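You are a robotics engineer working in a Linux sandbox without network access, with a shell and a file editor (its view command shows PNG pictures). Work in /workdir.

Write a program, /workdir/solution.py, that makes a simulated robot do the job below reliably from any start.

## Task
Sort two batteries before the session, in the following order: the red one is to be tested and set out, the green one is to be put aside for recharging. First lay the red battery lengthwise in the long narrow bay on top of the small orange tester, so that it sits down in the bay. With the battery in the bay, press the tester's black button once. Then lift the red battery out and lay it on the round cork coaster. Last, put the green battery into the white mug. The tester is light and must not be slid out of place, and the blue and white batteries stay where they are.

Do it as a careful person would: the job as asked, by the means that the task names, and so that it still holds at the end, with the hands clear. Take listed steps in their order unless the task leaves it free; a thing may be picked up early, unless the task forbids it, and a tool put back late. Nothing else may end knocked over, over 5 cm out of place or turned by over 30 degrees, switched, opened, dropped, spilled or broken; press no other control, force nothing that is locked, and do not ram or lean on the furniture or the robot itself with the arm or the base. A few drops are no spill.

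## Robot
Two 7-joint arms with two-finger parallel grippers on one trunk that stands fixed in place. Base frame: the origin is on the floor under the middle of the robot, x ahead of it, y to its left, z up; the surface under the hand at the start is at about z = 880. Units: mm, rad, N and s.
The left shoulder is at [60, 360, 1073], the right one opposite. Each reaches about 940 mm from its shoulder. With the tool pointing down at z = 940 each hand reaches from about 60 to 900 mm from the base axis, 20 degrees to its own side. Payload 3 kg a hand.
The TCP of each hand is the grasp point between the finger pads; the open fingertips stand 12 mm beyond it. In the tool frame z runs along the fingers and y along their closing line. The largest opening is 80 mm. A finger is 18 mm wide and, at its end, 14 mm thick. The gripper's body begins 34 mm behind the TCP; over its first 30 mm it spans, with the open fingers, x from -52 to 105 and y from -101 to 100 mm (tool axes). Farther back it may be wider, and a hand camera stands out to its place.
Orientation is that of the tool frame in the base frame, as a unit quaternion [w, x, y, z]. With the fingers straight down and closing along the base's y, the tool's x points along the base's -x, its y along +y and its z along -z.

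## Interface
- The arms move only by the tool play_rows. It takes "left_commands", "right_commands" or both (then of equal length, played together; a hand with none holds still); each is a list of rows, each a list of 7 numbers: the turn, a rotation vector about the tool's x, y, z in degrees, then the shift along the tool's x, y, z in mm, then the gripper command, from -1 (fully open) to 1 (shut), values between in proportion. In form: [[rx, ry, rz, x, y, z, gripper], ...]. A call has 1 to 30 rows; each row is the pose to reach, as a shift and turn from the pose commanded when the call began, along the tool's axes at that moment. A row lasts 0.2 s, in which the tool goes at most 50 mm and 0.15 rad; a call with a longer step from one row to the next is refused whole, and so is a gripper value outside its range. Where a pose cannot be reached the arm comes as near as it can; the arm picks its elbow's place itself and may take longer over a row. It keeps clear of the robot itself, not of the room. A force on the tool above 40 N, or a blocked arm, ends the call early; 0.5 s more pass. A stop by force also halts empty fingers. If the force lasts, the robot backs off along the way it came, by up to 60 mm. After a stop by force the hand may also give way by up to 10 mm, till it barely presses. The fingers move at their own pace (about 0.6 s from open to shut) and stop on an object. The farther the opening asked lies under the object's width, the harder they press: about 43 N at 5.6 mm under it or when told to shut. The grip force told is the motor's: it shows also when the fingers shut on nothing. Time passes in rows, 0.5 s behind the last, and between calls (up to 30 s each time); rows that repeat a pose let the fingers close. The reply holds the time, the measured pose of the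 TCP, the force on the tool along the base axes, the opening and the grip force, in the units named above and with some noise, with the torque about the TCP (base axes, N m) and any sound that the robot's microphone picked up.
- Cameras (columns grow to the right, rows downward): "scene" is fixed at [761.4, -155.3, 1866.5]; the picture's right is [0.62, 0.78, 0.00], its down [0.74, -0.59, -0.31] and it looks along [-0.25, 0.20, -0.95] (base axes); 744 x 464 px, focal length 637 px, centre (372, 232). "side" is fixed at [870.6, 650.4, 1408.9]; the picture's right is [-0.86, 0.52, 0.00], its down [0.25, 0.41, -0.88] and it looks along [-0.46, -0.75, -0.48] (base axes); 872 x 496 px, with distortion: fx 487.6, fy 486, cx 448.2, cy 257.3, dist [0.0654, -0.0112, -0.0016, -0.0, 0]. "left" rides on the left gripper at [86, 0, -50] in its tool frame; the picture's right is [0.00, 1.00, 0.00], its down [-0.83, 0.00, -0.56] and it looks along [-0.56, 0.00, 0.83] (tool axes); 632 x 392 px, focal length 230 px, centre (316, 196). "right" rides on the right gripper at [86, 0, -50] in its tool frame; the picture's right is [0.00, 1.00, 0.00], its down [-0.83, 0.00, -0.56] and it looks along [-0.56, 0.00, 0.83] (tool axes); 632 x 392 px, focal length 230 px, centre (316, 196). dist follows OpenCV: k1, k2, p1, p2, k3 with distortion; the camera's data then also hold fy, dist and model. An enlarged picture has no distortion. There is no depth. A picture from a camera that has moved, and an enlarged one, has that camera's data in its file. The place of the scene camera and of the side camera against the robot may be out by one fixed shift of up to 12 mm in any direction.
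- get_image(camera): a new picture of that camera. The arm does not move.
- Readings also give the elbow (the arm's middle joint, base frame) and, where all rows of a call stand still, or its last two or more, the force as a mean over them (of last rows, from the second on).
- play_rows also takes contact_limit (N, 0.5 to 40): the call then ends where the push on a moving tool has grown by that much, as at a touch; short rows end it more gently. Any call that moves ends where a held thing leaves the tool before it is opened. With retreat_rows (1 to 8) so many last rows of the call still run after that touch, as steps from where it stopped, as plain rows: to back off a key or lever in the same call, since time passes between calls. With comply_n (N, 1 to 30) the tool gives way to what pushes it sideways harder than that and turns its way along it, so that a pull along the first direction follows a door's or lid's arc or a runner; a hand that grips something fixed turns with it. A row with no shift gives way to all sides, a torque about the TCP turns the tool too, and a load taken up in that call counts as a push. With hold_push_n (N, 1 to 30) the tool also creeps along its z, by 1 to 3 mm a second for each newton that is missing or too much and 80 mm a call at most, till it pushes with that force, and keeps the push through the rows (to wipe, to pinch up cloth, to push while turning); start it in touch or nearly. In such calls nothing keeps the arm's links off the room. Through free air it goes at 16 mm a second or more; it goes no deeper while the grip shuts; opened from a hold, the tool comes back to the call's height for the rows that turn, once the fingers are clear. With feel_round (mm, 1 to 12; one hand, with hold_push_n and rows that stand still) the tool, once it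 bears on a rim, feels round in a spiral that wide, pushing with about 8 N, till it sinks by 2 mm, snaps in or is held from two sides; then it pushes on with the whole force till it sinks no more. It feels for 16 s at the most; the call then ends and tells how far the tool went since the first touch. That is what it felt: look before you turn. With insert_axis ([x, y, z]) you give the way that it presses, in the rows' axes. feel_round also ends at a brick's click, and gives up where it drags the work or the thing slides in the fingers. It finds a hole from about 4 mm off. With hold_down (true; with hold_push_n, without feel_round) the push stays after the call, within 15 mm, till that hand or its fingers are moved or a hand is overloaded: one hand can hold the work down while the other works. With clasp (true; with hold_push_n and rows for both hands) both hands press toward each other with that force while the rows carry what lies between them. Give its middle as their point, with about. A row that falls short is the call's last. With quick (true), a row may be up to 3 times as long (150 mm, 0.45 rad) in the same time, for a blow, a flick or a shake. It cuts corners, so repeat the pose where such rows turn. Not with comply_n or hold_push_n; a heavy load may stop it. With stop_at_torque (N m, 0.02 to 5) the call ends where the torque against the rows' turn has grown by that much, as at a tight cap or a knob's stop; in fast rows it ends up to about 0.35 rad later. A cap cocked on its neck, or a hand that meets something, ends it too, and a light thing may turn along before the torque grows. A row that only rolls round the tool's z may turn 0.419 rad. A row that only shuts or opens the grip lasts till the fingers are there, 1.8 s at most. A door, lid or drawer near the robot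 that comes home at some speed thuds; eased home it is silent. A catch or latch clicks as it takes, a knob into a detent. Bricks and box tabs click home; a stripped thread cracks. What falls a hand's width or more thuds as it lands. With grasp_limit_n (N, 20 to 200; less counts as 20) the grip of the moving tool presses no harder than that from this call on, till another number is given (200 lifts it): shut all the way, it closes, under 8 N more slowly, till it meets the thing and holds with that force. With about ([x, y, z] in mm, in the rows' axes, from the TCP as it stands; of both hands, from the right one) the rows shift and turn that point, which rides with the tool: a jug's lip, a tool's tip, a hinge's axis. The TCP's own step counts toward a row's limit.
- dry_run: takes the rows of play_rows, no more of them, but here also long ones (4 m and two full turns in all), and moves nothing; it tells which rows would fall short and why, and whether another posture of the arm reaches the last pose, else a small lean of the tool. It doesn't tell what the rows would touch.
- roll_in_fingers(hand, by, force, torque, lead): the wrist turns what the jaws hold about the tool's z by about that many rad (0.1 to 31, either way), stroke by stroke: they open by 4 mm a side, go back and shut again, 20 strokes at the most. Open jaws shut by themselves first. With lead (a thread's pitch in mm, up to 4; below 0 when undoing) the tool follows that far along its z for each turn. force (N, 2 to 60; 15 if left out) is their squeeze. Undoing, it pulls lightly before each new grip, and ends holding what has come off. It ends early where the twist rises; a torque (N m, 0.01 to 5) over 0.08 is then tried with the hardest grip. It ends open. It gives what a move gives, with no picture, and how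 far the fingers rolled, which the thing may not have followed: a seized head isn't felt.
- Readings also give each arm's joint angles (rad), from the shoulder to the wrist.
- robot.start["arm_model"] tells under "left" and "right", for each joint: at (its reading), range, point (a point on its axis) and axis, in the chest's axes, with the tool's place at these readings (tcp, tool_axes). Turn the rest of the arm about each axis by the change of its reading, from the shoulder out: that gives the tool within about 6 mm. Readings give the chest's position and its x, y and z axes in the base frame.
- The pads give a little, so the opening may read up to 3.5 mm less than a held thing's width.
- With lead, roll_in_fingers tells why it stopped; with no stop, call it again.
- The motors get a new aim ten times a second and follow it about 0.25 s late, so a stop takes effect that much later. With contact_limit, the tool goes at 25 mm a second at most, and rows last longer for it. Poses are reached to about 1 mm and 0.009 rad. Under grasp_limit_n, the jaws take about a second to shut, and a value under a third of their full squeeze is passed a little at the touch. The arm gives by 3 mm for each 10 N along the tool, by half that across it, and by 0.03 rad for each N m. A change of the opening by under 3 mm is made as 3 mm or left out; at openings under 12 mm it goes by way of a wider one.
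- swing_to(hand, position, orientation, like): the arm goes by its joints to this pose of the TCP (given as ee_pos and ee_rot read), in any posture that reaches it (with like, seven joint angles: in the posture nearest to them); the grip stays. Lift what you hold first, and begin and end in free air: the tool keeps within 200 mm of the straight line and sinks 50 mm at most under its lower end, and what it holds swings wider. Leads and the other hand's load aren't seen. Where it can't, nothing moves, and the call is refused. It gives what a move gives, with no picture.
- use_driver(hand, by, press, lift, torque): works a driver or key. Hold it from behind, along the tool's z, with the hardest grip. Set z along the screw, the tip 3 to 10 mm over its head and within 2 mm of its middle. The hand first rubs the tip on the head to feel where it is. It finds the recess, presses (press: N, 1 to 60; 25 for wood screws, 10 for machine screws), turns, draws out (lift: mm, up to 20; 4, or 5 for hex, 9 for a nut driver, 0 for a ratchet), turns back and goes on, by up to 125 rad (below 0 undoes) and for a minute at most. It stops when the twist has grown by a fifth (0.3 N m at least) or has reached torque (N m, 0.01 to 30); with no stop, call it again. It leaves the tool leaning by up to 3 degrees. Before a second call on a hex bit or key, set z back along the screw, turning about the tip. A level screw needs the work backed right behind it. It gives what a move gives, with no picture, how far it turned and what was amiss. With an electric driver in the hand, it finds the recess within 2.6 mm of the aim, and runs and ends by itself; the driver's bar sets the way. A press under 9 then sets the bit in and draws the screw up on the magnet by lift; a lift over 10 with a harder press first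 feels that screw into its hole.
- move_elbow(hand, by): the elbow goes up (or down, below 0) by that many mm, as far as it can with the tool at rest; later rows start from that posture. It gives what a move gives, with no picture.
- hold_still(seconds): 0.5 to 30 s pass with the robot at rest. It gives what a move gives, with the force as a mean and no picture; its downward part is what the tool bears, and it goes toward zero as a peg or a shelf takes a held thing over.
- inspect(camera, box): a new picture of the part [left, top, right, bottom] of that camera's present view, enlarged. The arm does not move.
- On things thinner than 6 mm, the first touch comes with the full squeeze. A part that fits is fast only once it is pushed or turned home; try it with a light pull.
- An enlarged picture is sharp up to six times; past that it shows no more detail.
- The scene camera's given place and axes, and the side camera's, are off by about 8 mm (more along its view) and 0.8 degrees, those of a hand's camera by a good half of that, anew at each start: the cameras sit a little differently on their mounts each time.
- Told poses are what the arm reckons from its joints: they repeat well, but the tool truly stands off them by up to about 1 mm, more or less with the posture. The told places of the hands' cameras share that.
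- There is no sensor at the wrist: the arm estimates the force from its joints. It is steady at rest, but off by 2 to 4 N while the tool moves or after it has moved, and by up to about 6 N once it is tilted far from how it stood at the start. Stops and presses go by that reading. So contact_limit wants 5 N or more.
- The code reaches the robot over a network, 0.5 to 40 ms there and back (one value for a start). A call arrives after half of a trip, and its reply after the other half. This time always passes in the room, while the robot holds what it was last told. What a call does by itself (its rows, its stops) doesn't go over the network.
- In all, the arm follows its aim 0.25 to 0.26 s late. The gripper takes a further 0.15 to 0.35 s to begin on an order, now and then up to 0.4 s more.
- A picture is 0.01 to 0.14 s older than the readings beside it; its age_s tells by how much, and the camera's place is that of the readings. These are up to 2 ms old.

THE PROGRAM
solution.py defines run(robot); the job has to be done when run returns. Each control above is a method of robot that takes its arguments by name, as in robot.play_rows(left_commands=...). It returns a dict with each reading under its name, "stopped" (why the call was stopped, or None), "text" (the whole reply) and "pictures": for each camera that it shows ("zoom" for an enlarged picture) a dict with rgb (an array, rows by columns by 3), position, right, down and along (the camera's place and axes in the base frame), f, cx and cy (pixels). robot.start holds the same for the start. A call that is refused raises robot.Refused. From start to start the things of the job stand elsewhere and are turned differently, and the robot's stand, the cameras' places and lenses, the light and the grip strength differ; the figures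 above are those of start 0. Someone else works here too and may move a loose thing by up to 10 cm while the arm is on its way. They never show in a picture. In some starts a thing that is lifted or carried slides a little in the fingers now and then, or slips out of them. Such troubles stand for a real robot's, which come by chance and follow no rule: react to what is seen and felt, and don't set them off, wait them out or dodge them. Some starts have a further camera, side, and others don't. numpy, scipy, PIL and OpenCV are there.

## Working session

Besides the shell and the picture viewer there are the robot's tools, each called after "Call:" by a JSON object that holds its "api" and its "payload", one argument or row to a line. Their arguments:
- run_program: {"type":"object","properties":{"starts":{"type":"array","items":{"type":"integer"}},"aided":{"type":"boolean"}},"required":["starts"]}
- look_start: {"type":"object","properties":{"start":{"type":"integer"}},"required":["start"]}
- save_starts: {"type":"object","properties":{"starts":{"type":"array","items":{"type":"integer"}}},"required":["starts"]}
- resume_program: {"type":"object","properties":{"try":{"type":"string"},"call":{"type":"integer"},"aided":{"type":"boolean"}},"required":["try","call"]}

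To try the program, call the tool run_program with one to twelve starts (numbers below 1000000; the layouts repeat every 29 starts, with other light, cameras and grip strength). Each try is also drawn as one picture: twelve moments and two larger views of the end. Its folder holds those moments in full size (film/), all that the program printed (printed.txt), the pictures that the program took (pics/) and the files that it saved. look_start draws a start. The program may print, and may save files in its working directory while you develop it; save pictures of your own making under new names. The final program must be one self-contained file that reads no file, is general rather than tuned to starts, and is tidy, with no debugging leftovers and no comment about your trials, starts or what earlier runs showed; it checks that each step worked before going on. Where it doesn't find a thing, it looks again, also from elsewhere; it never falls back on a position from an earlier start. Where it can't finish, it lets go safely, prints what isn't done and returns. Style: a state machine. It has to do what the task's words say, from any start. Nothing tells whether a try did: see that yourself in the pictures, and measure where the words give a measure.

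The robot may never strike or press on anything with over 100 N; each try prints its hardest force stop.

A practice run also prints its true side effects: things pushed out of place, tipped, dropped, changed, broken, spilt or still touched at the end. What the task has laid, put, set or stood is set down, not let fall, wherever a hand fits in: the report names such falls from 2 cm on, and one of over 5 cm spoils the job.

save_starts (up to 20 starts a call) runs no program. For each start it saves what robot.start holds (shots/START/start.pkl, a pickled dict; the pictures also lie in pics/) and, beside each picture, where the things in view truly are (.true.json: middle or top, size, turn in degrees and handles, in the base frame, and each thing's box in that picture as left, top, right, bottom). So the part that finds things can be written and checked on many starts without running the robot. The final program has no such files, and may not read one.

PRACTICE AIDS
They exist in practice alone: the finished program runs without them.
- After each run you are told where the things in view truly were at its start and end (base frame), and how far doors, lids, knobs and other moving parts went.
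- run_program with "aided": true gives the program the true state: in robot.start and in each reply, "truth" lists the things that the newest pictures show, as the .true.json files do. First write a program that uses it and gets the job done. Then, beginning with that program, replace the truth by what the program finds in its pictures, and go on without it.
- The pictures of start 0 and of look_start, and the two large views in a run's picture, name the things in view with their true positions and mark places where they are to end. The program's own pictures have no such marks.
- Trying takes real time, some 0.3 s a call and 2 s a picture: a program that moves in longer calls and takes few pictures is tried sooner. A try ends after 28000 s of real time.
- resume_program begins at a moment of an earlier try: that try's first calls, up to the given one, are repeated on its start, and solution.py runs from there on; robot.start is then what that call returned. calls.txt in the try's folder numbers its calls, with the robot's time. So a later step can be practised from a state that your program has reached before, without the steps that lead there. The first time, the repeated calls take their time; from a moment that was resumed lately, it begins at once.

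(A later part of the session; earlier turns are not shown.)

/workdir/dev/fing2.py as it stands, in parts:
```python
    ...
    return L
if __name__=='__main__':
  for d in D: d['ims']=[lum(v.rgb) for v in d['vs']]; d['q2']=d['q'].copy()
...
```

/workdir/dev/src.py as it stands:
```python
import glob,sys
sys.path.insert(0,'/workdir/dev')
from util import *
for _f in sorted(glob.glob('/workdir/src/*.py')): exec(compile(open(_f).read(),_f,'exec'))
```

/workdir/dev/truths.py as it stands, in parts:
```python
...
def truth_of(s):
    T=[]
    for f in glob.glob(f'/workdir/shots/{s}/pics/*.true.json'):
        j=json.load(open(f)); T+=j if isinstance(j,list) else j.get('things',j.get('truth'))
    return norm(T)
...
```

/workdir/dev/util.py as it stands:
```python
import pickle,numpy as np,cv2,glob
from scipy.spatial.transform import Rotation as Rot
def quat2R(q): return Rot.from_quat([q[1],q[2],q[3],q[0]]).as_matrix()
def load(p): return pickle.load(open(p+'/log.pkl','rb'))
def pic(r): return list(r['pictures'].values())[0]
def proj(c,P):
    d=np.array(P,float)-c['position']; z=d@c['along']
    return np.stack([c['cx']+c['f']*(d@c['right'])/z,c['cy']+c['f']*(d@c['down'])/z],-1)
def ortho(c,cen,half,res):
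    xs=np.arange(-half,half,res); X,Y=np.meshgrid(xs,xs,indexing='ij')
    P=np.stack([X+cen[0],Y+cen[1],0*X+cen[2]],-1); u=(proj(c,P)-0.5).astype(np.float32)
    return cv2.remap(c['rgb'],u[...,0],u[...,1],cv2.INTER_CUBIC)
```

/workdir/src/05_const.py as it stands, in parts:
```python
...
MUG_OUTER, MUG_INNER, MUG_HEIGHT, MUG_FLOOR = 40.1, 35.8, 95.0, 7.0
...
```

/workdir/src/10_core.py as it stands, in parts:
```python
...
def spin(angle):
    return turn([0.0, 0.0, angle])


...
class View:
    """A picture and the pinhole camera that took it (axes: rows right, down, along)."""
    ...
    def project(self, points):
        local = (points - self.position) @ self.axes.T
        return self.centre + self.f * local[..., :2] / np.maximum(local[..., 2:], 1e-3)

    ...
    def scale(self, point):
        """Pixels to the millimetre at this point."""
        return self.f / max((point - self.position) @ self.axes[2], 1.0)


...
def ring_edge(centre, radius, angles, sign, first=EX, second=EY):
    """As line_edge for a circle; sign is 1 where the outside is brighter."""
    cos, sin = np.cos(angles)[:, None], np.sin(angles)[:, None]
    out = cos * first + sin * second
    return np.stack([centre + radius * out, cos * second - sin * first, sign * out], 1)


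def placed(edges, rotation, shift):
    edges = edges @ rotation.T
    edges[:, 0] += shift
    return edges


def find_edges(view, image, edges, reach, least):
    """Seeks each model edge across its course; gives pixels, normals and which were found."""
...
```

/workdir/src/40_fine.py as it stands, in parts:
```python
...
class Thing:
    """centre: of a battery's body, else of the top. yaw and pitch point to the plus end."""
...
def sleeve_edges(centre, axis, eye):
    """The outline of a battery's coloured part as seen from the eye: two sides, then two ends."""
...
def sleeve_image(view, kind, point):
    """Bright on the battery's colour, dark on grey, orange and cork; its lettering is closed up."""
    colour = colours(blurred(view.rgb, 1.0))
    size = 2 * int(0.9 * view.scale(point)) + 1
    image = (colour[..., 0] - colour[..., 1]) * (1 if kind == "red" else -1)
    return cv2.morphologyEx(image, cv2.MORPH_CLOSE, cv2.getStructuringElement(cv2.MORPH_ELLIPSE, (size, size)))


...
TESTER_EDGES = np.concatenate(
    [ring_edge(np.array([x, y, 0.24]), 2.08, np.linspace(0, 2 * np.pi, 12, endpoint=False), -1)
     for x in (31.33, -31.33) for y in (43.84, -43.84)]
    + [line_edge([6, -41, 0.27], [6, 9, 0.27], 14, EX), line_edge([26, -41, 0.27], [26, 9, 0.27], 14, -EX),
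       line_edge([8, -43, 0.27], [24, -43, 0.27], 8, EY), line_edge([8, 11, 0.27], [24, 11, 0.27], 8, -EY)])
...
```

```bash
cd /workdir && grep -v "   fit" runs/007_start1/trace.txt | cut -c1-190 | sed 's/^ *//' | head -150
```

```text
== survey t=0.0/0.0 cpu=1
go left [540.0, 230.0, 1210.0] yaw0 t0.00 -> None @[539.9, 230.4, 1209.5] yaw0 t0.00 F[-0.5, -0.6, 1.2] w80.0  
go right [540.0, -230.0, 1210.0] yaw0 t0.00 -> None @[540.0, -230.5, 1210.1] yaw0 t-0.00 F[0.6, 0.1, -1.1] w80.0  
open_to left 14 -> None @[539.7, 230.0, 1209.6] yaw0 t0.00 F[-0.8, -0.8, 1.0] w14.4  
open_to left 80 -> None @[539.7, 230.0, 1209.6] yaw0 t0.00 F[-1.0, -0.8, 0.9] w79.4  
mount quality 0.79
calibrate left -> None [-3.35, -2.36, 2.57, 0.18, 0.33, 0.11]
open_to right 14 -> None @[540.2, -230.1, 1210.0] yaw0 t0.00 F[0.7, 0.0, -1.1] w14.2  
open_to right 80 -> None @[540.2, -230.1, 1210.0] yaw0 t0.00 F[0.7, 0.1, -0.9] w80.0  
mount quality 0.82
calibrate right -> None [-1.24, 1.84, 1.45, 0.23, -0.17, 0.25]
sight  left tester[632.0, 118.0, 904.0] yaw0.0 p0.0 q0.00 -> tester[631.0, 118.1, 904.9] yaw0.1 p0.0 q1.00 
sight  left mug[816.0, -94.0, 975.9] yaw0.0 p0.0 q0.00 -> None 
sight  left mug[750.0, 670.0, 975.9] yaw0.0 p0.0 q0.00 -> None 
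sight  left mug[614.0, 542.0, 975.9] yaw0.0 p0.0 q0.00 -> None 
sight  right mug[678.0, -314.0, 975.9] yaw0.0 p0.0 q0.00 -> mug[679.3, -314.2, 975.9] yaw0.0 p0.0 q0.96 h[53] 
sight  left coaster[706.0, 260.0, 886.9] yaw0.0 p0.0 q0.00 -> coaster[706.0, 259.9, 886.9] yaw0.0 p0.0 q0.93 
sight  right green[522.0, -270.0, 887.9] yaw52.5 p0.0 q0.00 -> green[524.4, -266.9, 887.9] yaw52.9 p-0.0 q0.81 
sight  left red[750.0, 36.0, 887.9] yaw60.0 p0.0 q0.00 -> red[754.7, 38.9, 887.9] yaw65.7 p0.0 q0.94 
go right [480.0, -420.0, 1230.0] yaw0 t0.00 -> None @[479.6, -420.1, 1230.2] yaw-0 t-0.00 F[-1.1, 0.0, -0.9] w80.0  
go left [685.2, 132.6, 1031.4] yaw15 t0.30 -> None @[685.1, 132.8, 1031.9] yaw15 t0.30 F[-0.3, -0.1, -0.9] w79.4  
sight  left tester[631.0, 118.1, 904.9] yaw0.1 p0.0 q1.00 -> tester[630.6, 118.7, 903.7] yaw0.0 p0.0 q1.00 
== take t=21.5/18.6 cpu=5
seated  red[754.7, 38.9, 886.7] yaw65.7 p0.0 q0.94 -> False 
sight  left red[754.7, 38.9, 886.7] yaw65.7 p0.0 q0.94 -> red[750.2, 31.5, 886.7] yaw-114.3 p-0.0 q0.97 
taking  red[750.2, 31.5, 886.7] yaw-114.3 p-0.0 q0.97 tester[630.6, 118.7, 903.7] yaw0.0 p0.0 q1.00 -> plan(left [750.2, 31.5, 895.7] yaw-204 t0.00 end o66 touch=False c2.1) 
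open_to left 66 -> None @[685.0, 132.8, 1031.8] yaw15 t0.30 F[-0.3, 0.0, -0.9] w65.5  
go left [750.2, 31.5, 959.7] yaw-204 t0.00 -> None @[749.5, 31.4, 959.5] yaw-204 t0.00 F[-0.3, -0.1, 0.8] w65.5  
shift left [-0.0, -0.0, -25.77] 4.0 -> False @[749.6, 31.1, 933.4] yaw-204 t0.00 F[-0.4, 0.7, 0.3] w65.5  
sight  left red[750.2, 31.5, 886.7] yaw-114.3 p-0.0 q0.97 -> red[747.1, 32.4, 886.7] yaw-114.3 p-0.0 q0.94 
taking  red[747.1, 32.4, 886.7] yaw-114.3 p-0.0 q0.94 tester[630.6, 118.7, 903.7] yaw0.0 p0.0 q1.00 -> plan(left [747.1, 32.4, 895.7] yaw-204 t0.00 end o66 touch=False c-1.5) 
go left [747.1, 32.4, 933.4] yaw-204 t0.00 -> None @[747.3, 32.3, 933.2] yaw-204 t-0.01 F[-0.5, 0.6, 0.8] w65.5  
shift left [-0.0, -0.0, -37.47] 4.0 -> False @[747.4, 32.5, 896.3] yaw-204 t-0.01 F[0.5, -1.5, 1.7] w65.5  
open_to left 0 -> None @[747.4, 32.5, 896.3] yaw-204 t-0.01 F[0.5, -1.4, 1.8] w49.6  
shift left [0.0, 0.0, 38.0] 5 -> False @[747.6, 32.7, 934.2] yaw-204 t-0.01 F[1.1, 0.6, -0.6] w49.6  
check_load left -> None red[2.1, -0.3, 9.1] yaw89.9 p0.1 q0.88
placing  left red[2.1, -0.3, 9.1] yaw89.9 p0.1 q0.88 end tester[630.6, 118.7, 903.7] yaw0.0 p0.0 q1.00 -> plan(left [630.8, 146.6, 916.1] yaw270 t0.00 end o59.0 touch=False c0.9) 
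== seat t=45.8/18.6 cpu=5
placing  left red[2.1, -0.3, 9.1] yaw89.9 p0.1 q0.88 end tester[630.6, 118.7, 903.7] yaw0.0 p0.0 q1.00 -> plan(left [630.8, 146.6, 916.1] yaw270 t0.00 end o59.0 touch=False c0.9) 
go left [747.6, 32.7, 959.7] yaw-204 t-0.01 -> None @[747.1, 32.8, 959.3] yaw-204 t-0.00 F[-0.7, -0.7, -0.6] w49.6  
go left [630.8, 146.6, 959.7] yaw-90 t0.00 -> None @[630.3, 146.5, 959.8] yaw-90 t-0.00 F[2.2, -1.1, -1.5] w49.6  
shift left [-0.0, -0.0, -5.67] 4.0 -> False @[630.5, 146.6, 953.5] yaw-90 t0.00 F[-0.8, -0.4, 0.4] w49.6  
sight  left tester[630.6, 118.7, 903.7] yaw0.0 p0.0 q1.00 -> None 
sight  left tester[628.0, 122.0, 903.7] yaw352.5 p0.0 q0.00 -> None 
sight  left tester[626.0, 172.0, 903.7] yaw187.5 p0.0 q0.00 -> tester[629.7, 117.7, 904.3] yaw360.1 p0.0 q1.00 
check_load left -> None red[1.8, -0.3, 9.0] yaw89.6 p0.4 q0.84
placing  left red[1.8, -0.3, 9.0] yaw89.6 p0.4 q0.84 end tester[629.7, 117.7, 904.3] yaw360.1 p0.0 q1.00 -> plan(left [630.0, 145.9, 916.7] yaw630 t0.00 end o59.0 touch=False c-2.0) 
go left [630.0, 145.9, 953.5] yaw630 t0.00 -> None @[629.8, 146.0, 953.6] yaw-90 t-0.01 F[0.7, -0.5, 1.4] w49.6  
shift left [-0.0, -0.0, -28.86] 4.0 -> False @[629.9, 146.3, 924.9] yaw-90 t-0.01 F[0.4, -0.5, 0.0] w49.6  
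shift left [-0.0, -0.0, -15.16] 1.2 -> True @[629.8, 145.9, 916.5] yaw-90 t-0.00 F[-0.5, -0.1, 0.8] w49.6 stopped in row 11 (left hand): the force on the tool changed by as much as was as
touch_down left [630.0, 145.9, 916.7] yaw630 t0.00 -> -0.24 
shift left [0.0, 0.0, 0.6] 1 -> False @[629.8, 145.9, 916.5] yaw-90 t-0.00 F[-0.3, -0.1, 0.9] w49.6  
open_to left 58.6 -> None @[629.8, 145.9, 916.5] yaw-90 t-0.00 F[0.4, -0.3, 0.2] w58.5  
shift left [0.0, 0.0, 35.0] 7.0 -> False @[629.3, 145.9, 952.2] yaw-90 t-0.00 F[-0.6, -0.4, 0.5] w58.5  
== check_seat t=67.3/18.6 cpu=6
go left [629.3, 145.9, 960.3] yaw-90 t-0.00 -> None @[629.3, 146.3, 959.9] yaw-90 t-0.00 F[0.8, -0.1, -0.4] w58.5  
go left [629.7, 89.8, 992.8] yaw-90 t0.30 -> None @[629.9, 89.9, 992.6] yaw-90 t0.30 F[0.3, -1.7, 1.8] w58.5  
sight  left tester[629.7, 117.7, 904.3] yaw360.1 p0.0 q1.00 -> tester[629.5, 117.4, 904.0] yaw0.1 p0.0 q0.98 
sight  left red[629.5, 147.7, 907.5] yaw0.3 p0.0 q0.00 -> red[629.2, 148.0, 902.7] yaw0.3 p-0.0 q1.00 
seated  red[629.2, 148.0, 902.7] yaw0.3 p-0.0 q1.00 -> True 
== press t=70.3/18.6 cpu=7
pressing  -> plan(left [613.5, 101.4, 920.4] yaw270 t0.00  o0.0 touch=False c0.1) 
open_to left 0.0 -> None @[630.1, 89.6, 992.6] yaw-90 t0.30 F[1.7, -0.9, 0.9] w0.0  
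go left [613.5, 101.4, 959.7] yaw-90 t0.00 -> None @[613.4, 101.3, 960.0] yaw-90 t-0.00 F[0.4, -1.0, 0.6] w0.0  
shift left [-0.0, -0.0, -1.57] 4.0 -> False @[613.5, 101.3, 958.4] yaw-90 t-0.00 F[1.1, -0.2, 0.6] w0.0  
sight  left tester[629.5, 117.4, 904.0] yaw0.1 p0.0 q0.98 -> tester[629.2, 118.0, 904.3] yaw0.1 p0.0 q1.00 
pressing  -> plan(left [613.3, 102.0, 920.7] yaw270 t0.00  o0.0 touch=False c-2.0) 
go left [613.3, 102.0, 958.4] yaw270 t0.00 -> None @[613.0, 102.0, 958.6] yaw-90 t0.00 F[1.1, -0.1, 1.1] w0.0  
shift left [-0.0, -0.0, -33.9] 4.0 -> False @[613.0, 102.2, 924.5] yaw-90 t0.00 F[0.2, 0.9, 3.0] w0.0  
shift left [-0.0, -0.0, -7.3] 1.0 -> False @[613.2, 102.1, 918.2] yaw-90 t0.00 F[-1.5, 0.4, 4.2] w0.0  click
shift left [0.0, 0.0, 38.0] 6 -> False @[612.6, 102.4, 955.4] yaw-90 t0.00 F[1.0, 0.1, 0.7] w0.0  
== take t=83.2/18.6 cpu=7
seated  red[629.2, 148.0, 902.7] yaw0.3 p-0.0 q1.00 -> True 
sight  left tester[629.2, 118.0, 904.3] yaw0.1 p0.0 q1.00 -> tester[629.0, 118.0, 904.2] yaw0.1 p0.0 q0.99 
taking  red[629.0, 148.0, 903.2] yaw0.1 p-0.0 q1.00 coaster[706.0, 259.9, 885.7] yaw0.0 p0.0 q0.93 -> plan(left [629.0, 148.0, 916.6] yaw-90 t0.00 end o66 touch=True c6.1) 
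open_to left 66 -> None @[612.6, 102.4, 955.2] yaw-90 t0.00 F[1.1, 0.2, 1.1] w65.9  
go left [629.0, 148.0, 959.7] yaw-90 t0.00 -> None @[629.3, 148.3, 959.4] yaw-90 t0.00 F[0.1, -0.3, -0.4] w65.9  
shift left [-0.0, -0.0, -4.8] 4.0 -> False @[629.0, 147.8, 954.6] yaw-90 t0.00 F[0.2, -3.1, 0.9] w65.9  
sight  left tester[629.0, 118.0, 904.2] yaw0.1 p0.0 q0.99 -> tester[629.1, 118.2, 904.5] yaw0.1 p0.0 q0.98 
taking  red[629.1, 148.2, 903.5] yaw0.1 p-0.0 q1.00 coaster[706.0, 259.9, 885.7] yaw0.0 p0.0 q0.93 -> plan(left [629.1, 148.2, 916.9] yaw-90 t0.00 end o66 touch=True c4.0) 
shift left [-0.0, -0.0, -29.66] 4.0 -> False @[629.5, 148.1, 925.7] yaw-90 t0.00 F[-2.4, -0.6, 0.8] w65.9  
shift left [-0.0, -0.0, -15.76] 1.2 -> True @[629.9, 147.7, 916.2] yaw-90 t0.00 F[-0.4, 0.3, 2.7] w65.7 stopped in row 12 (left hand): the force on the tool changed by as much as was aske
touch_down left [629.1, 148.2, 916.9] yaw-90 t0.00 -> -0.74 
shift left [0.0, 0.0, 0.6] 1 -> False @[629.9, 147.7, 916.2] yaw-90 t0.00 F[-0.4, 0.0, 2.6] w65.7  
open_to left 0 -> None @[630.0, 147.8, 916.7] yaw-90 t0.00 F[0.0, 0.9, 1.3] w49.2  
shift left [0.0, 0.0, 38.0] 5 -> False @[629.5, 147.7, 955.0] yaw-90 t0.00 F[-0.8, -1.4, -1.1] w49.2  
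check_load left -> None red[1.5, -0.2, 13.6] yaw89.6 p0.0 q0.97
placing  left red[1.5, -0.2, 13.6] yaw89.6 p0.0 q0.97 end coaster[706.0, 259.9, 885.7] yaw0.0 p0.0 q0.93 -> plan(left [706.3, 258.4, 906.4] yaw270 t0.00 end o59.0 touch=False c0.3) 
== lay_on_coaster t=98.2/18.6 cpu=7
placing  left red[1.5, -0.2, 13.6] yaw89.6 p0.0 q0.97 end coaster[706.0, 259.9, 885.7] yaw0.0 p0.0 q0.93 -> plan(left [706.3, 258.4, 906.4] yaw270 t0.00 end o59.0 touch=False c0.3) 
go left [706.3, 258.4, 959.7] yaw-90 t0.00 -> None @[706.7, 258.4, 959.9] yaw-90 t0.00 F[0.6, -0.3, 0.9] w49.2  
shift left [-0.0, -0.0, -15.52] 4.0 -> False @[706.4, 258.6, 943.8] yaw-90 t0.00 F[-0.6, 0.7, 0.2] w49.2  
sight  left coaster[706.0, 259.9, 885.7] yaw0.0 p0.0 q0.93 -> coaster[704.7, 259.6, 885.7] yaw0.0 p0.0 q1.00 
check_load left -> None red[1.2, -0.3, 13.7] yaw89.7 p-0.1 q0.88
placing  left red[1.2, -0.3, 13.7] yaw89.7 p-0.1 q0.88 end coaster[704.7, 259.6, 885.7] yaw0.0 p0.0 q1.00 -> plan(left [705.0, 258.4, 906.5] yaw270 t0.00 end o59.0 touch=False c-2.0) 
go left [705.0, 258.4, 943.8] yaw270 t0.00 -> None @[705.0, 258.4, 943.9] yaw-90 t-0.00 F[1.0, -2.0, -1.0] w49.2  
shift left [-0.0, -0.0, -29.44] 4.0 -> False @[704.7, 258.4, 914.4] yaw-90 t-0.00 F[-1.4, 1.0, 0.1] w49.2  
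shift left [-0.0, -0.0, -14.94] 1.2 -> True @[705.1, 258.7, 906.7] yaw-90 t-0.00 F[-0.4, -0.7, 1.1] w49.2 stopped in row 11 (left hand): the force on the tool changed by as much as was as
touch_down left [705.0, 258.4, 906.5] yaw270 t0.00 -> 0.24 
open_to left 61.2 -> None @[705.2, 258.8, 906.7] yaw-90 t-0.00 F[-0.4, -0.7, 0.6] w61.2  
shift left [0.0, 0.0, 35.0] 7.0 -> False @[704.8, 257.9, 941.6] yaw-90 t-0.00 F[0.4, -1.5, 0.4] w61.2  
== check_coaster t=112.5/18.6 cpu=8
go left [704.8, 257.9, 959.7] yaw-90 t-0.00 -> None @[705.3, 257.9, 959.9] yaw-90 t-0.00 F[0.2, 2.3, -0.1] w61.2  
go left [704.7, 202.9, 1002.2] yaw-90 t0.30 -> None @[704.6, 202.6, 1002.3] yaw-90 t0.30 F[-0.6, 0.3, 1.8] w61.2  
sight  left coaster[704.7, 259.6, 885.7] yaw0.0 p0.0 q1.00 -> coaster[704.7, 259.1, 885.7] yaw0.0 p0.0 q0.95 
sight  left red[704.8, 259.9, 893.0] yaw-0.0 p0.0 q0.00 -> red[704.3, 258.5, 892.7] yaw0.1 p0.0 q0.94 
== take t=115.4/18.6 cpu=8
seated  green[524.4, -266.9, 886.7] yaw52.9 p-0.0 q0.81 -> False 
sight  right green[524.4, -266.9, 886.7] yaw52.9 p-0.0 q0.81 -> green[523.9, -266.7, 886.7] yaw53.2 p-0.1 q1.00 
sight  right mug[679.3, -314.2, 974.7] yaw0.0 p0.0 q0.96 h[53] -> mug[678.8, -314.5, 974.7] yaw0.0 p0.0 q0.98 h[0, 7, 15, 22, 30, 38, 45, 53, 60, 165, 172, 180, 188, 195, 202, 210, 218, 2
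taking  green[523.9, -266.7, 886.7] yaw53.2 p-0.1 q1.00 mug[678.8, -314.5, 974.7] yaw0.0 p0.0 q0.98 h[0, 7, 15, 22, 30, 38, 45, 53, 60, 165, 172, 180, 188, 195, 202, 210, 218, 225, 232, 2
open_to right 66 -> None @[479.7, -419.6, 1230.1] yaw-0 t-0.00 F[0.9, -0.8, -0.8] w65.9  
go left [480.0, 420.0, 1230.0] yaw0 t0.00 -> None @[480.8, 419.7, 1230.0] yaw0 t0.00 F[0.8, 0.6, 0.1] w61.2  
go right [523.9, -266.7, 960.7] yaw-37 t0.00 -> None @[523.7, -266.1, 960.5] yaw-37 t0.00 F[1.0, -0.7, -0.4] w65.9  
shift right [-0.0, -0.0, -26.77] 4.0 -> False @[523.1, -266.2, 934.0] yaw-37 t0.00 F[0.8, -1.0, -1.4] w65.9  
sight  right green[523.9, -266.7, 886.7] yaw53.2 p-0.1 q1.00 -> green[525.9, -266.4, 886.7] yaw53.0 p-0.0 q0.97 
taking  green[525.9, -266.4, 886.7] yaw53.0 p-0.0 q0.97 mug[678.8, -314.5, 974.7] yaw0.0 p0.0 q0.98 h[0, 7, 15, 22, 30, 38, 45, 53, 60, 165, 172, 180, 188, 195, 202, 210, 218, 225, 232, 2
go right [525.9, -266.4, 934.0] yaw-37 t0.00 -> None @[526.5, -266.3, 934.0] yaw-37 t0.00 F[0.3, -0.8, -2.2] w65.9  
go right [525.9, -266.4, 934.0] yaw-37 t0.00 -> None @[526.0, -266.6, 934.0] yaw-37 t0.00 F[0.4, -1.2, -1.9] w65.9  
shift right [-0.0, -0.0, -38.27] 4.0 -> False @[525.9, -266.5, 895.7] yaw-37 t0.00 F[0.4, -1.6, -0.8] w65.9  
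open_to right 0 -> None @[525.9, -266.4, 895.8] yaw-37 t0.00 F[0.4, -1.8, -0.8] w49.6  
shift right [0.0, 0.0, 38.0] 5 -> False @[525.7, -266.1, 933.6] yaw-37 t0.00 F[0.3, -0.7, -1.3] w49.6  
check_load right -> None green[0.5, -0.2, 8.6] yaw89.8 p0.2 q0.84
placing  right green[0.5, -0.2, 8.6] yaw89.8 p0.2 q0.84 end mug[678.8, -314.5, 974.7] yaw0.0 p0.0 q0.98 h[0, 7, 15, 22, 30, 38, 45, 53, 60, 165, 172, 180, 188, 195, 202, 210, 218, 225, 23
== lay_aside t=123.2/138.3 cpu=9
placing  right green[0.5, -0.2, 8.6] yaw89.8 p0.2 q0.84 end spot[570.2, -101.6, 879.7] yaw0.0 p0.0 q0.00 -> plan(right [570.7, -101.6, 895.3] yaw330 t0.00 end o59.0 touch=False c0.5) 
go right [525.7, -266.1, 960.7] yaw-37 t0.00 -> None @[526.0, -266.6, 961.0] yaw-37 t0.00 F[-0.5, -0.5, -1.3] w49.6  
go right [570.7, -101.6, 971.3] yaw-30 t0.00 -> None @[570.9, -101.7, 970.8] yaw-30 t-0.00 F[-0.1, 0.1, -0.6] w49.6  
is_bare  spot[570.2, -101.6, 879.7] yaw0.0 p0.0 q0.00 -> True 
shift right [-0.0, -0.0, -67.52] 4.0 -> False @[571.0, -101.4, 903.7] yaw-30 t-0.00 F[-0.2, -0.7, -0.9] w49.6  
shift right [-0.0, -0.0, -15.42] 1.2 -> True @[571.2, -101.5, 896.0] yaw-30 t0.00 F[0.7, -0.3, -0.1] w49.6 stopped in row 10 (right hand): the force on the tool changed by as much as was 
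touch_down right [570.7, -101.6, 895.3] yaw330 t0.00 -> 0.72 
open_to right 61.6 -> None @[571.2, -101.5, 896.0] yaw-30 t0.00 F[0.5, -0.1, -0.3] w61.6  
shift right [0.0, 0.0, 35.0] 7.0 -> False @[570.6, -101.8, 930.8] yaw-30 t0.00 F[1.1, -1.5, -1.9] w61.6  
== take t=123.2/153.3 cpu=9
seated  green[570.6, -101.4, 887.4] yaw60.3 p0.0 q0.00 -> False 
sight  right green[570.6, -101.4, 887.4] yaw60.3 p0.0 q0.00 -> green[562.2, -97.0, 886.7] yaw60.1 p-0.0 q0.97 
sight  left mug[678.8, -314.5, 974.7] yaw0.0 p0.0 q0.98 h[0, 7, 15, 22, 30, 38, 45, 53, 60, 165, 172, 180, 188, 195, 202, 210, 218, 225, 232, 240, 248, 255, 262, 322, 338, 345, 352] -> No
sight  left mug[404.0, 600.0, 974.7] yaw0.0 p0.0 q0.00 -> None 
sight  left mug[812.0, -70.0, 974.7] yaw0.0 p0.0 q0.00 -> None 
sight  left mug[486.0, 686.0, 974.7] yaw0.0 p0.0 q0.00 -> None 
taking  green[562.2, -97.0, 886.7] yaw60.1 p-0.0 q0.97 mug[678.8, -314.5, 974.7] yaw0.0 p0.0 q0.98 h[0, 7, 15, 22, 30, 38, 45, 53, 60, 165, 172, 180, 188, 195, 202, 210, 218, 225, 232, 24
open_to right 32 -> None @[570.6, -101.9, 930.6] yaw-30 t-0.00 F[1.1, -1.4, -1.8] w31.5  
go right [570.6, -101.9, 959.7] yaw-30 t-0.00 -> None @[570.7, -101.6, 960.0] yaw-30 t-0.00 F[0.3, -1.2, -1.5] w31.5  
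go right [562.2, -97.0, 959.7] yaw60 t0.00 -> None @[562.6, -97.0, 959.8] yaw60 t-0.00 F[-0.1, -1.5, -0.1] w31.5  
shift right [-0.0, -0.0, -26.07] 4.0 -> False @[561.8, -97.3, 933.5] yaw60 t-0.01 F[0.7, -1.4, 0.7] w31.5  
sight  right green[562.2, -97.0, 886.7] yaw60.1 p-0.0 q0.97 -> green[562.0, -96.6, 886.7] yaw59.8 p0.2 q0.94 
taking  green[562.0, -96.6, 886.7] yaw59.8 p0.2 q0.94 mug[678.8, -314.5, 974.7] yaw0.0 p0.0 q0.98 h[0, 7, 15, 22, 30, 38, 45, 53, 60, 165, 172, 180, 188, 195, 202, 210, 218, 225, 232, 240
go right [562.0, -96.6, 933.5] yaw60 t0.00 -> None @[562.7, -97.1, 933.8] yaw60 t0.00 F[0.6, -1.2, 0.3] w31.5  
go right [562.0, -96.6, 933.8] yaw60 t0.00 -> None @[561.6, -95.9, 933.8] yaw60 t0.00 F[0.7, -1.1, 0.1] w31.5  
```

View /workdir/runs/007_start1/film.png

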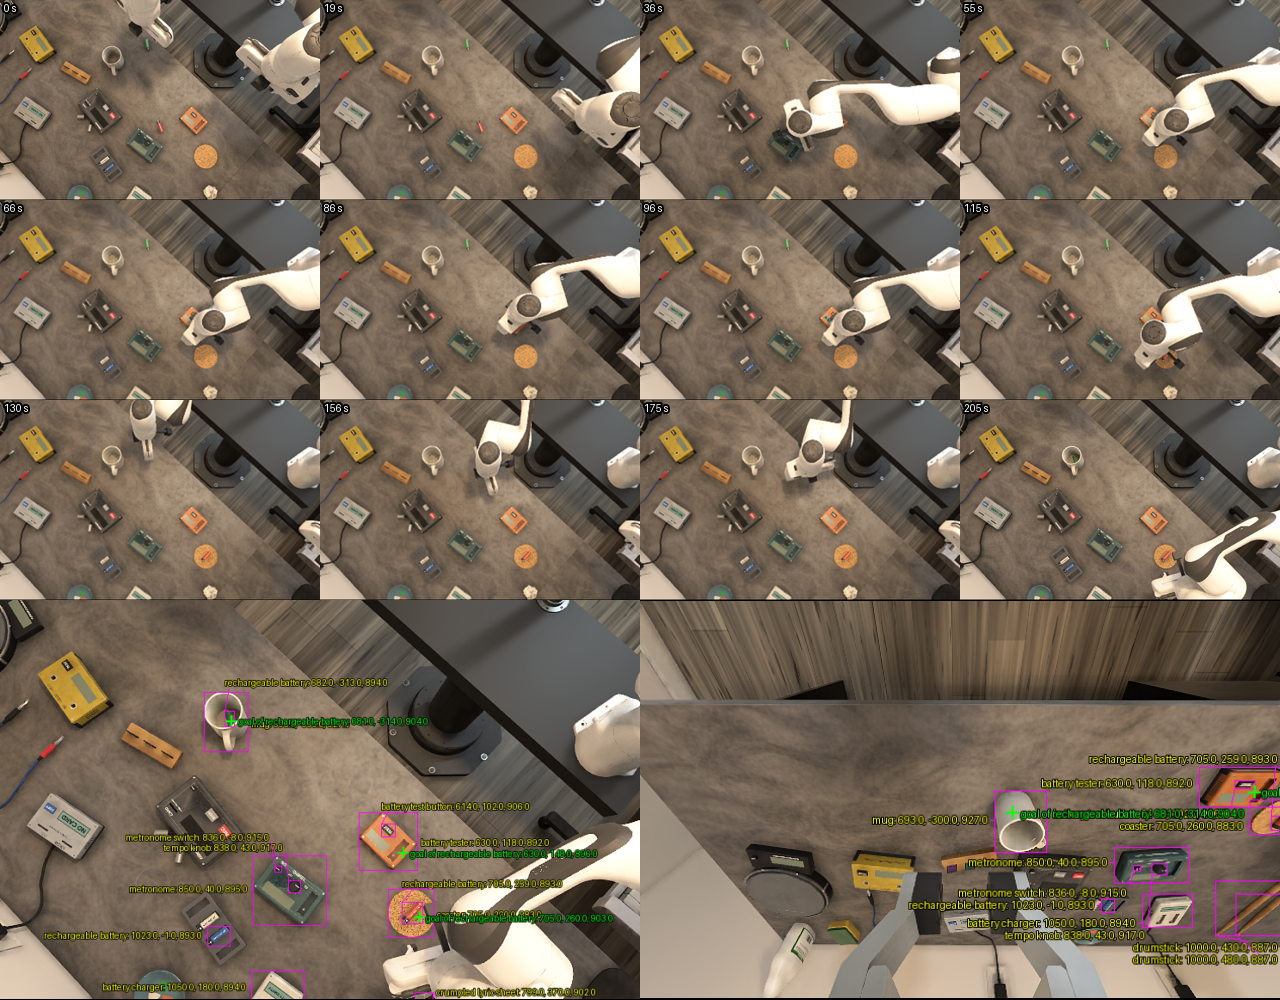

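```bash
cd /workdir && cat > dev/vw.py <<'E'
from src import *
def views(run):
    out=[]
    for name,rgb,pos,axes,f,c,hid,g,r,a in pickle.load(open(f'/workdir/runs/{run}/views.pkl','rb')):
        v=View(rgb.astype(np.float32),pos,axes,f,c); v.hidden=list(hid)
        out.append((name,v,Thing(**g),Thing(**r),a))
    return out
def draw(v,r):
    im=np.ascontiguousarray(v.rgb[...,::-1].astype(np.uint8))
    for h in v.hidden: cv2.polylines(im,[h],True,(255,200,0),1)
    if r.kind in('red','green'): P=np.r_[sleeve_edges(r.centre,r.axis,v.position)[:,0],[r.centre+25*r.axis]]
    elif r.kind=='tester': P=placed(TESTER_EDGES,spin(r.yaw),r.centre)[:,0]
    else: P=ring_edge(r.centre,50 if r.kind=='coaster' else MUG_INNER,np.linspace(0,6.28,40),0)[:,0]
    for u in v.project(P): cv2.circle(im,tuple(np.round(np.clip(u,-999,9999)).astype(int)),1,(0,255,255),-1)
    return im
if __name__=='__main__':
    import sys
    ims=[]
    for arg in sys.argv[1:]:
        run,idx=arg.split(':'); V=views(run)
        for i in map(int,idx.split(',')):
            name,v,g,r,a=V[i]; im=draw(v,r); im=cv2.resize(im,(474,294),interpolation=cv2.INTER_AREA)
            cv2.putText(im,f'{run[4:]}:{i} {r.kind} q{r.quality:.2f} z{r.centre[2]:.1f}',(4,14),0,.5,(255,255,255),1); ims.append(im)
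    while len(ims)%3: ims.append(ims[0]*0)
    cv2.imwrite('/workdir/dev/m.png',np.concatenate([np.concatenate(ims[i:i+3],1) for i in range(0,len(ims),3)],0))
E
grep "  fit" runs/007_start1/trace.txt | cut -c7-75 | paste - - | head -30; tail -22 runs/007_start1/trace.txt | grep -v "  fit"| cut -c1-150; ls -la --time-style=full-iso runs/007_start1/pics | sed -n '4p;$p'
```

```text
fit 0 tester[631.0, 118.1, 904.9] yaw0.1 p0.0 q1.00	fit 1 mug[820.4, -98.0, 971.6] yaw0.0 p0.0 q0.36 h[0, 7, 15, 22, 112,
fit 2 mug[760.1, 676.5, 972.5] yaw0.0 p0.0 q0.25 h[0, 7, 15, 22, 30, 	fit 3 mug[679.9, -314.4, 975.0] yaw0.0 p0.0 q0.96 h[53]
fit 4 coaster[707.7, 260.1, 884.4] yaw0.0 p0.0 q0.93	fit 5 green[524.4, -266.9, 887.8] yaw52.9 p-0.0 q0.81
fit 6 red[752.1, 40.5, 891.1] yaw65.7 p0.0 q0.94	fit 7 tester[630.6, 118.7, 903.7] yaw0.0 p0.0 q1.00
fit 8 red[749.5, 32.0, 887.9] yaw-114.3 p-0.0 q0.97	fit 9 red[747.6, 32.2, 887.3] yaw-114.3 p-0.0 q0.94
fit 10 red[2.1, -0.3, 9.1] yaw89.9 p0.1 q0.88	fit 11 tester[629.2, 120.4, 904.2] yaw349.9 p0.0 q0.24
fit 12 tester[629.3, 119.9, 905.9] yaw359.2 p0.0 q0.33	fit 13 tester[629.7, 117.7, 904.3] yaw360.1 p0.0 q1.00
fit 14 red[1.8, -0.3, 9.0] yaw89.6 p0.4 q0.84	fit 15 tester[629.5, 117.4, 904.0] yaw0.1 p0.0 q0.98
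fit 16 red[629.1, 148.0, 903.0] yaw0.3 p-0.0 q1.00	fit 17 tester[629.2, 118.0, 904.3] yaw0.1 p0.0 q1.00
fit 18 tester[629.0, 118.0, 904.2] yaw0.1 p0.0 q0.99	fit 19 tester[629.1, 118.2, 904.5] yaw0.1 p0.0 q0.98
fit 20 red[1.5, -0.2, 13.6] yaw89.6 p0.0 q0.97	fit 21 coaster[704.7, 259.5, 885.6] yaw0.0 p0.0 q1.00
fit 22 red[1.2, -0.3, 13.7] yaw89.7 p-0.1 q0.88	fit 23 coaster[704.7, 259.2, 886.0] yaw0.0 p0.0 q0.95
fit 24 red[704.3, 258.5, 892.4] yaw0.1 p0.0 q0.94	fit 25 green[523.2, -267.5, 888.8] yaw53.2 p-0.1 q1.00
fit 26 mug[679.1, -314.4, 974.5] yaw0.0 p0.0 q0.98 h[0, 7, 15, 22, 30	fit 27 green[525.6, -266.2, 887.1] yaw53.0 p-0.0 q0.97
fit 28 green[0.5, -0.2, 8.6] yaw89.8 p0.2 q0.84	fit 29 green[561.9, -96.9, 887.1] yaw60.1 p-0.0 q0.97
fit 30 mug[404.3, 633.0, 972.8] yaw0.0 p0.0 q0.27 h[7, 15, 22, 30, 38	fit 31 mug[811.4, -66.5, 975.6] yaw0.0 p0.0 q0.31 h[0, 7, 15, 30, 53,
fit 32 mug[484.9, 683.1, 977.9] yaw0.0 p0.0 q0.18 h[68, 112, 120, 128	fit 33 green[562.2, -96.4, 886.4] yaw59.8 p0.2 q0.94
fit 34 green[1.0, -0.0, 7.8] yaw-180.1 p0.9 q0.56	fit 35 mug[680.2, -314.4, 975.6] yaw0.0 p0.0 q0.89 h[0, 7, 15, 22, 30
fit 36 green[0.2, -0.1, 8.3] yaw-179.9 p0.5 q0.75	fit 37 mug[679.8, -315.0, 975.6] yaw0.0 p0.0 q0.88 h[38, 53]
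fit 38 coaster[709.0, 258.6, 883.9] yaw0.0 p0.0 q0.98	fit 39 red[703.5, 260.1, 897.3] yaw-0.4 p0.2 q0.50
fit 40 red[704.4, 259.7, 896.1] yaw-0.3 p0.2 q0.47	fit 41 red[908.3, -192.9, 885.5] yaw84.6 p-0.0 q0.39
fit 42 red[886.8, -127.8, 893.5] yaw-93.2 p-0.0 q0.39	fit 43 red[702.5, 249.7, 881.6] yaw-0.5 p-0.0 q0.94
fit 44 red[705.0, 260.3, 892.6] yaw-0.4 p0.0 q1.00	
   go right [708.9, -264.1, 1071.1] yaw60 t0.30 -> None @[708.9, -264.0, 1071.5] yaw60 t0.30 F[0.9, -1.8, -1.7] w19.0  
   sight  right mug[680.6, -313.7, 974.7] yaw0.0 p0.0 q0.89 h[0, 7, 15, 22, 30, 38, 45, 53, 60, 68, 75, 82, 90, 98, 105, 112, 120, 210, 270, 292, 322,
== finish t=123.2/195.9 cpu=11
   go right [480.0, -420.0, 1230.0] yaw0 t0.00 -> None @[481.3, -420.4, 1231.0] yaw0 t0.00 F[0.9, 0.2, 0.0] w19.0  
   sight  left coaster[704.7, 259.1, 885.7] yaw0.0 p0.0 q0.95 -> coaster[707.5, 259.3, 885.7] yaw0.0 p0.0 q0.98 
   sight  left red[704.3, 258.5, 892.7] yaw0.1 p0.0 q0.94 -> None 
   sight  left red[712.0, 256.0, 886.7] yaw172.5 p0.0 q0.00 -> None 
   sight  left red[900.0, -198.0, 886.7] yaw82.5 p0.0 q0.00 -> None 
   sight  right red[704.3, 258.5, 892.7] yaw0.1 p0.0 q0.94 -> None 
   sight  right red[890.0, -118.0, 886.7] yaw97.5 p0.0 q0.00 -> None 
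   sight  scene red[704.3, 258.5, 892.7] yaw0.1 p0.0 q0.94 -> red[703.2, 247.6, 892.7] yaw-0.5 p-0.0 q0.94 
   go left [730.1, 294.1, 1059.2] yaw60 t0.30 -> None @[729.5, 293.5, 1058.9] yaw60 t0.30 F[-1.4, 0.5, -0.8] w61.2  
   sight  left red[703.2, 247.6, 892.7] yaw-0.5 p-0.0 q0.94 -> red[705.0, 260.3, 892.7] yaw-0.4 p0.0 q1.00 
cpu 12.283684687
-rw-r--r-- 1 agent agent    195 1970-01-01 00:00:00.000000000 +0000 000_left.json
-rw-r--r-- 1 agent agent 331353 1970-01-01 00:00:00.000000000 +0000 179_zoom.png
```

```bash
cd /workdir/dev && python vw.py 007_start1:6,9,10,11,26,34,36,39,41
```

```text
(no output)
```

View /workdir/dev/m.png

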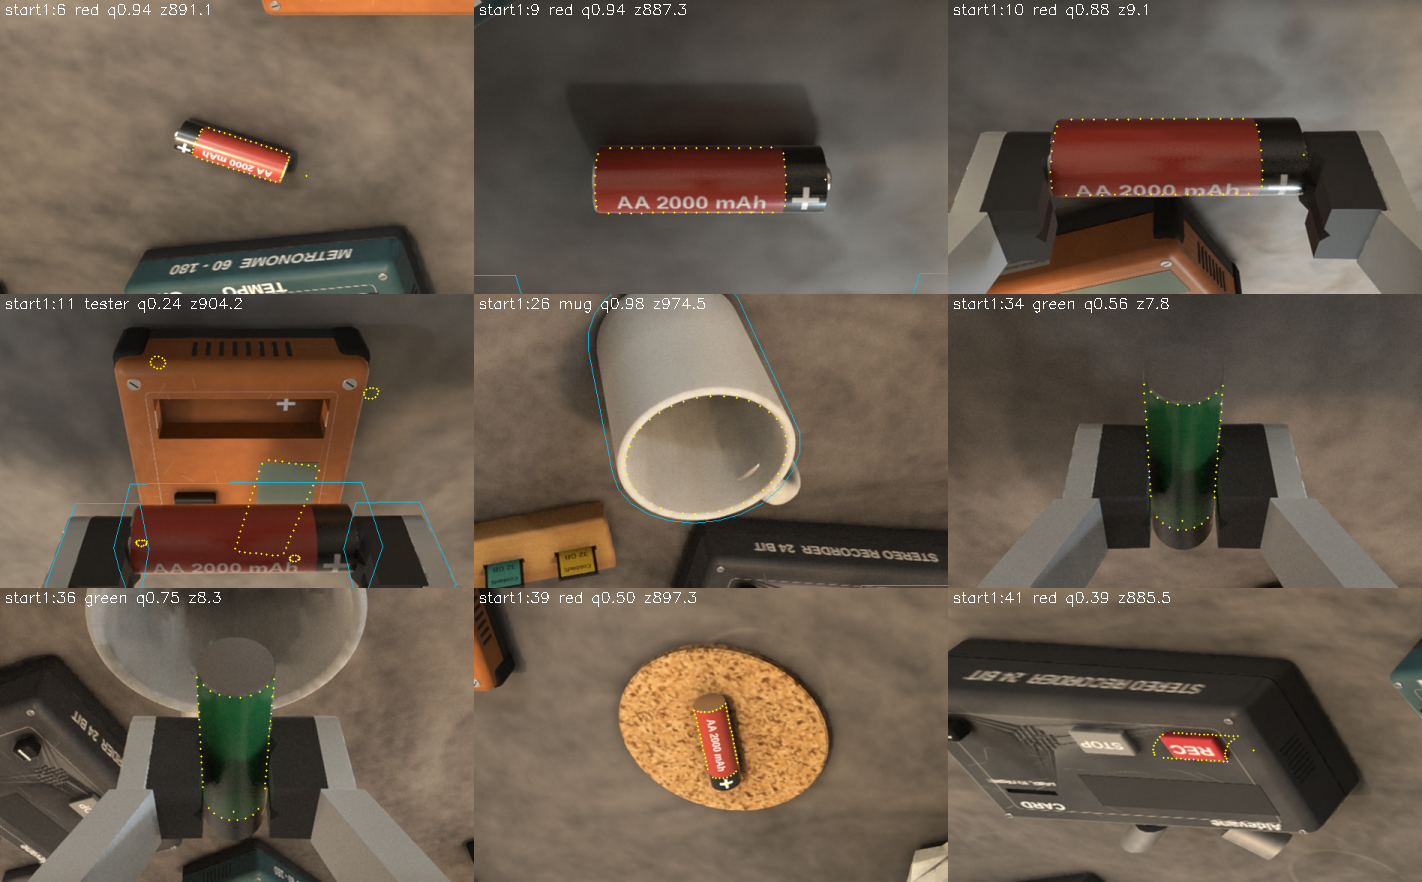

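```bash
cd /workdir/dev && cat > t1.py <<'E'
from vw import *
from truths import *
V=views('007_start1')
name,v,g,r,a=V[39]
print(g,r)
im=sleeve_image(v,'red',r.centre); print(v.scale(r.centre))
E=sleeve_edges(r.centre,r.axis,v.position); px,n,f=find_edges(v,im,E,6,.08); print((((px-v.project(E[:,0]))*n).sum(1)).round(1),f*1)
u=v.project(r.centre).astype(int); c=lambda x:cv2.resize(x[u[1]-80:u[1]+80,u[0]-60:u[0]+60],None,fx=3,fy=3)
cv2.imwrite('m.png',np.concatenate([c(draw(v,r)),c(np.repeat(np.clip(128+im*150,0,255).astype(np.uint8)[...,None],3,2))],1))
for s in (21,14,26,22):
    T=truth_of(s); d=T['mug'][0]-T['green'][0]; print(s,T['green'][0],'axis',np.degrees(T['green'][1]).round(),'to mug',np.hypot(*d[:2]).round(),np.degrees(np.arctan2(d[1],d[0])).round(),'handle',np.degrees(T['mug'][1]).round())
E
python t1.py; ls /workdir/runs/004_start0/pics | tr '\n' ' '; python - <<'E'
import pickle
for i,(t,r) in enumerate(pickle.load(open('/workdir/runs/004_start0/log.pkl','rb'))):
    if r.get('pictures'): print(i,t,list(r['pictures']),end='; ')
E
```

```text
Thing(kind='red', centre=array([706.26728795, 258.48685559, 892.73137739]), yaw=np.float64(0.0), pitch=0.0, quality=0.0, handles=()) Thing(kind='red', centre=array([703.47398659, 260.09777373, 897.26578089]), yaw=np.float64(-0.00617226481701958), pitch=np.float64(0.002901171820001572), quality=np.float64(0.5), handles=())
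2.8041528406623573
[-0.7  0.2  0.3  0.2  0.3  0.3  0.3  0.4  0.3 -0.1  0.1  0.2  0.3  0.2
  0.  -0.1 -1.9  3.4  3.3  3.2  3.4  3.4  3.5  3.1  3.8  3.5  3.4  2.9
  3.4  3.4  3.4  3.  -0.2  0.1 -0.2 -0.4 -0.2 -0.3 -0.3 -0.7  0.1 -0.1
 -0.3 -0.4 -0.3 -0.6 -0.3 -0.3] [1 1 1 1 1 1 1 1 1 1 1 1 1 1 1 1 0 1 1 1 1 1 0 1 1 0 1 1 1 1 1 1 1 1 1 1 1
 1 1 1 1 1 1 1 1 1 1 1]
21 [ 520. -340.  887.] axis 207.0 to mug 93.0 67.0 handle -174.0
14 [ 569. -384.  887.] axis -76.0 to mug 114.0 -36.0 handle 70.0
26 [ 685. -160.  887.] axis 143.0 to mug 152.0 -143.0 handle 44.0
22 [ 578. -485.  887.] axis 247.0 to mug 173.0 -13.0 handle 142.0
000_left.json 000_left.png 000_right.json 000_right.png 000_scene.json 000_scene.png 000_side.json 000_side.png 012_left.json 012_left.png 013_zoom.json 013_zoom.png 015_left.json 015_left.png 016_zoom.json 016_zoom.png 022_left.json 022_left.png 023_zoom.json 023_zoom.png 025_left.json 025_left.png 026_zoom.json 026_zoom.png 030_left.json 030_left.png 031_zoom.json 031_zoom.png 038_left.json 038_left.png 039_zoom.json 039_zoom.png 040_side.json 040_side.png 041_zoom.json 041_zoom.png 044_left.json 044_left.png 045_zoom.json 045_zoom.png 054_left.json 054_left.png 055_zoom.json 055_zoom.png 057_left.json 057_left.png 058_zoom.json 058_zoom.png 061_left.json 061_left.png 062_zoom.json 062_zoom.png 064_left.json 064_left.png 065_zoom.json 065_zoom.png 070_left.json 070_left.png 071_zoom.json 071_zoom.png 078_right.json 078_right.png 079_zoom.json 079_zoom.png 091_right.json 091_right.png 092_zoom.json 092_zoom.png 094_right.json 094_right.png 095_zoom.json 095_zoom.png 096_side.json 096_side.png 097_zoom.json 097_zoom.png 102_right.json 102_right.png 103_zoom.json 103_zoom.png 9 gripped_full ['left']; 10 gripped ['zoom']; 12 lifted_full ['left']; 13 lifted ['zoom'];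 18 hover_full ['left']; 19 hover ['zoom']; 21 inserted_full ['left']; 22 inserted ['zoom']; 26 seated_full ['left']; 27 seated ['zoom']; 33 pressed_full ['left']; 34 pressed ['zoom']; 35 pressed_side_full ['side']; 36 pressed_side ['zoom']; 38 after_press_full ['left']; 39 after_press ['zoom']; 47 regripped_full ['left']; 48 regripped ['zoom']; 50 out_full ['left']; 51 out ['zoom']; 53 out2_full ['left']; 54 out2 ['zoom']; 56 overco_full ['left']; 57 overco ['zoom']; 61 oncoaster_full ['left']; 62 oncoaster ['zoom']; 68 green_full ['right']; 69 green ['zoom']; 79 overmug_full ['right']; 80 overmug ['zoom']; 82 inmug_full ['right']; 83 inmug ['zoom']; 84 inmug_side_full ['side']; 85 inmug_side ['zoom']; 89 done_full ['right']; 90 done ['zoom']; 
```

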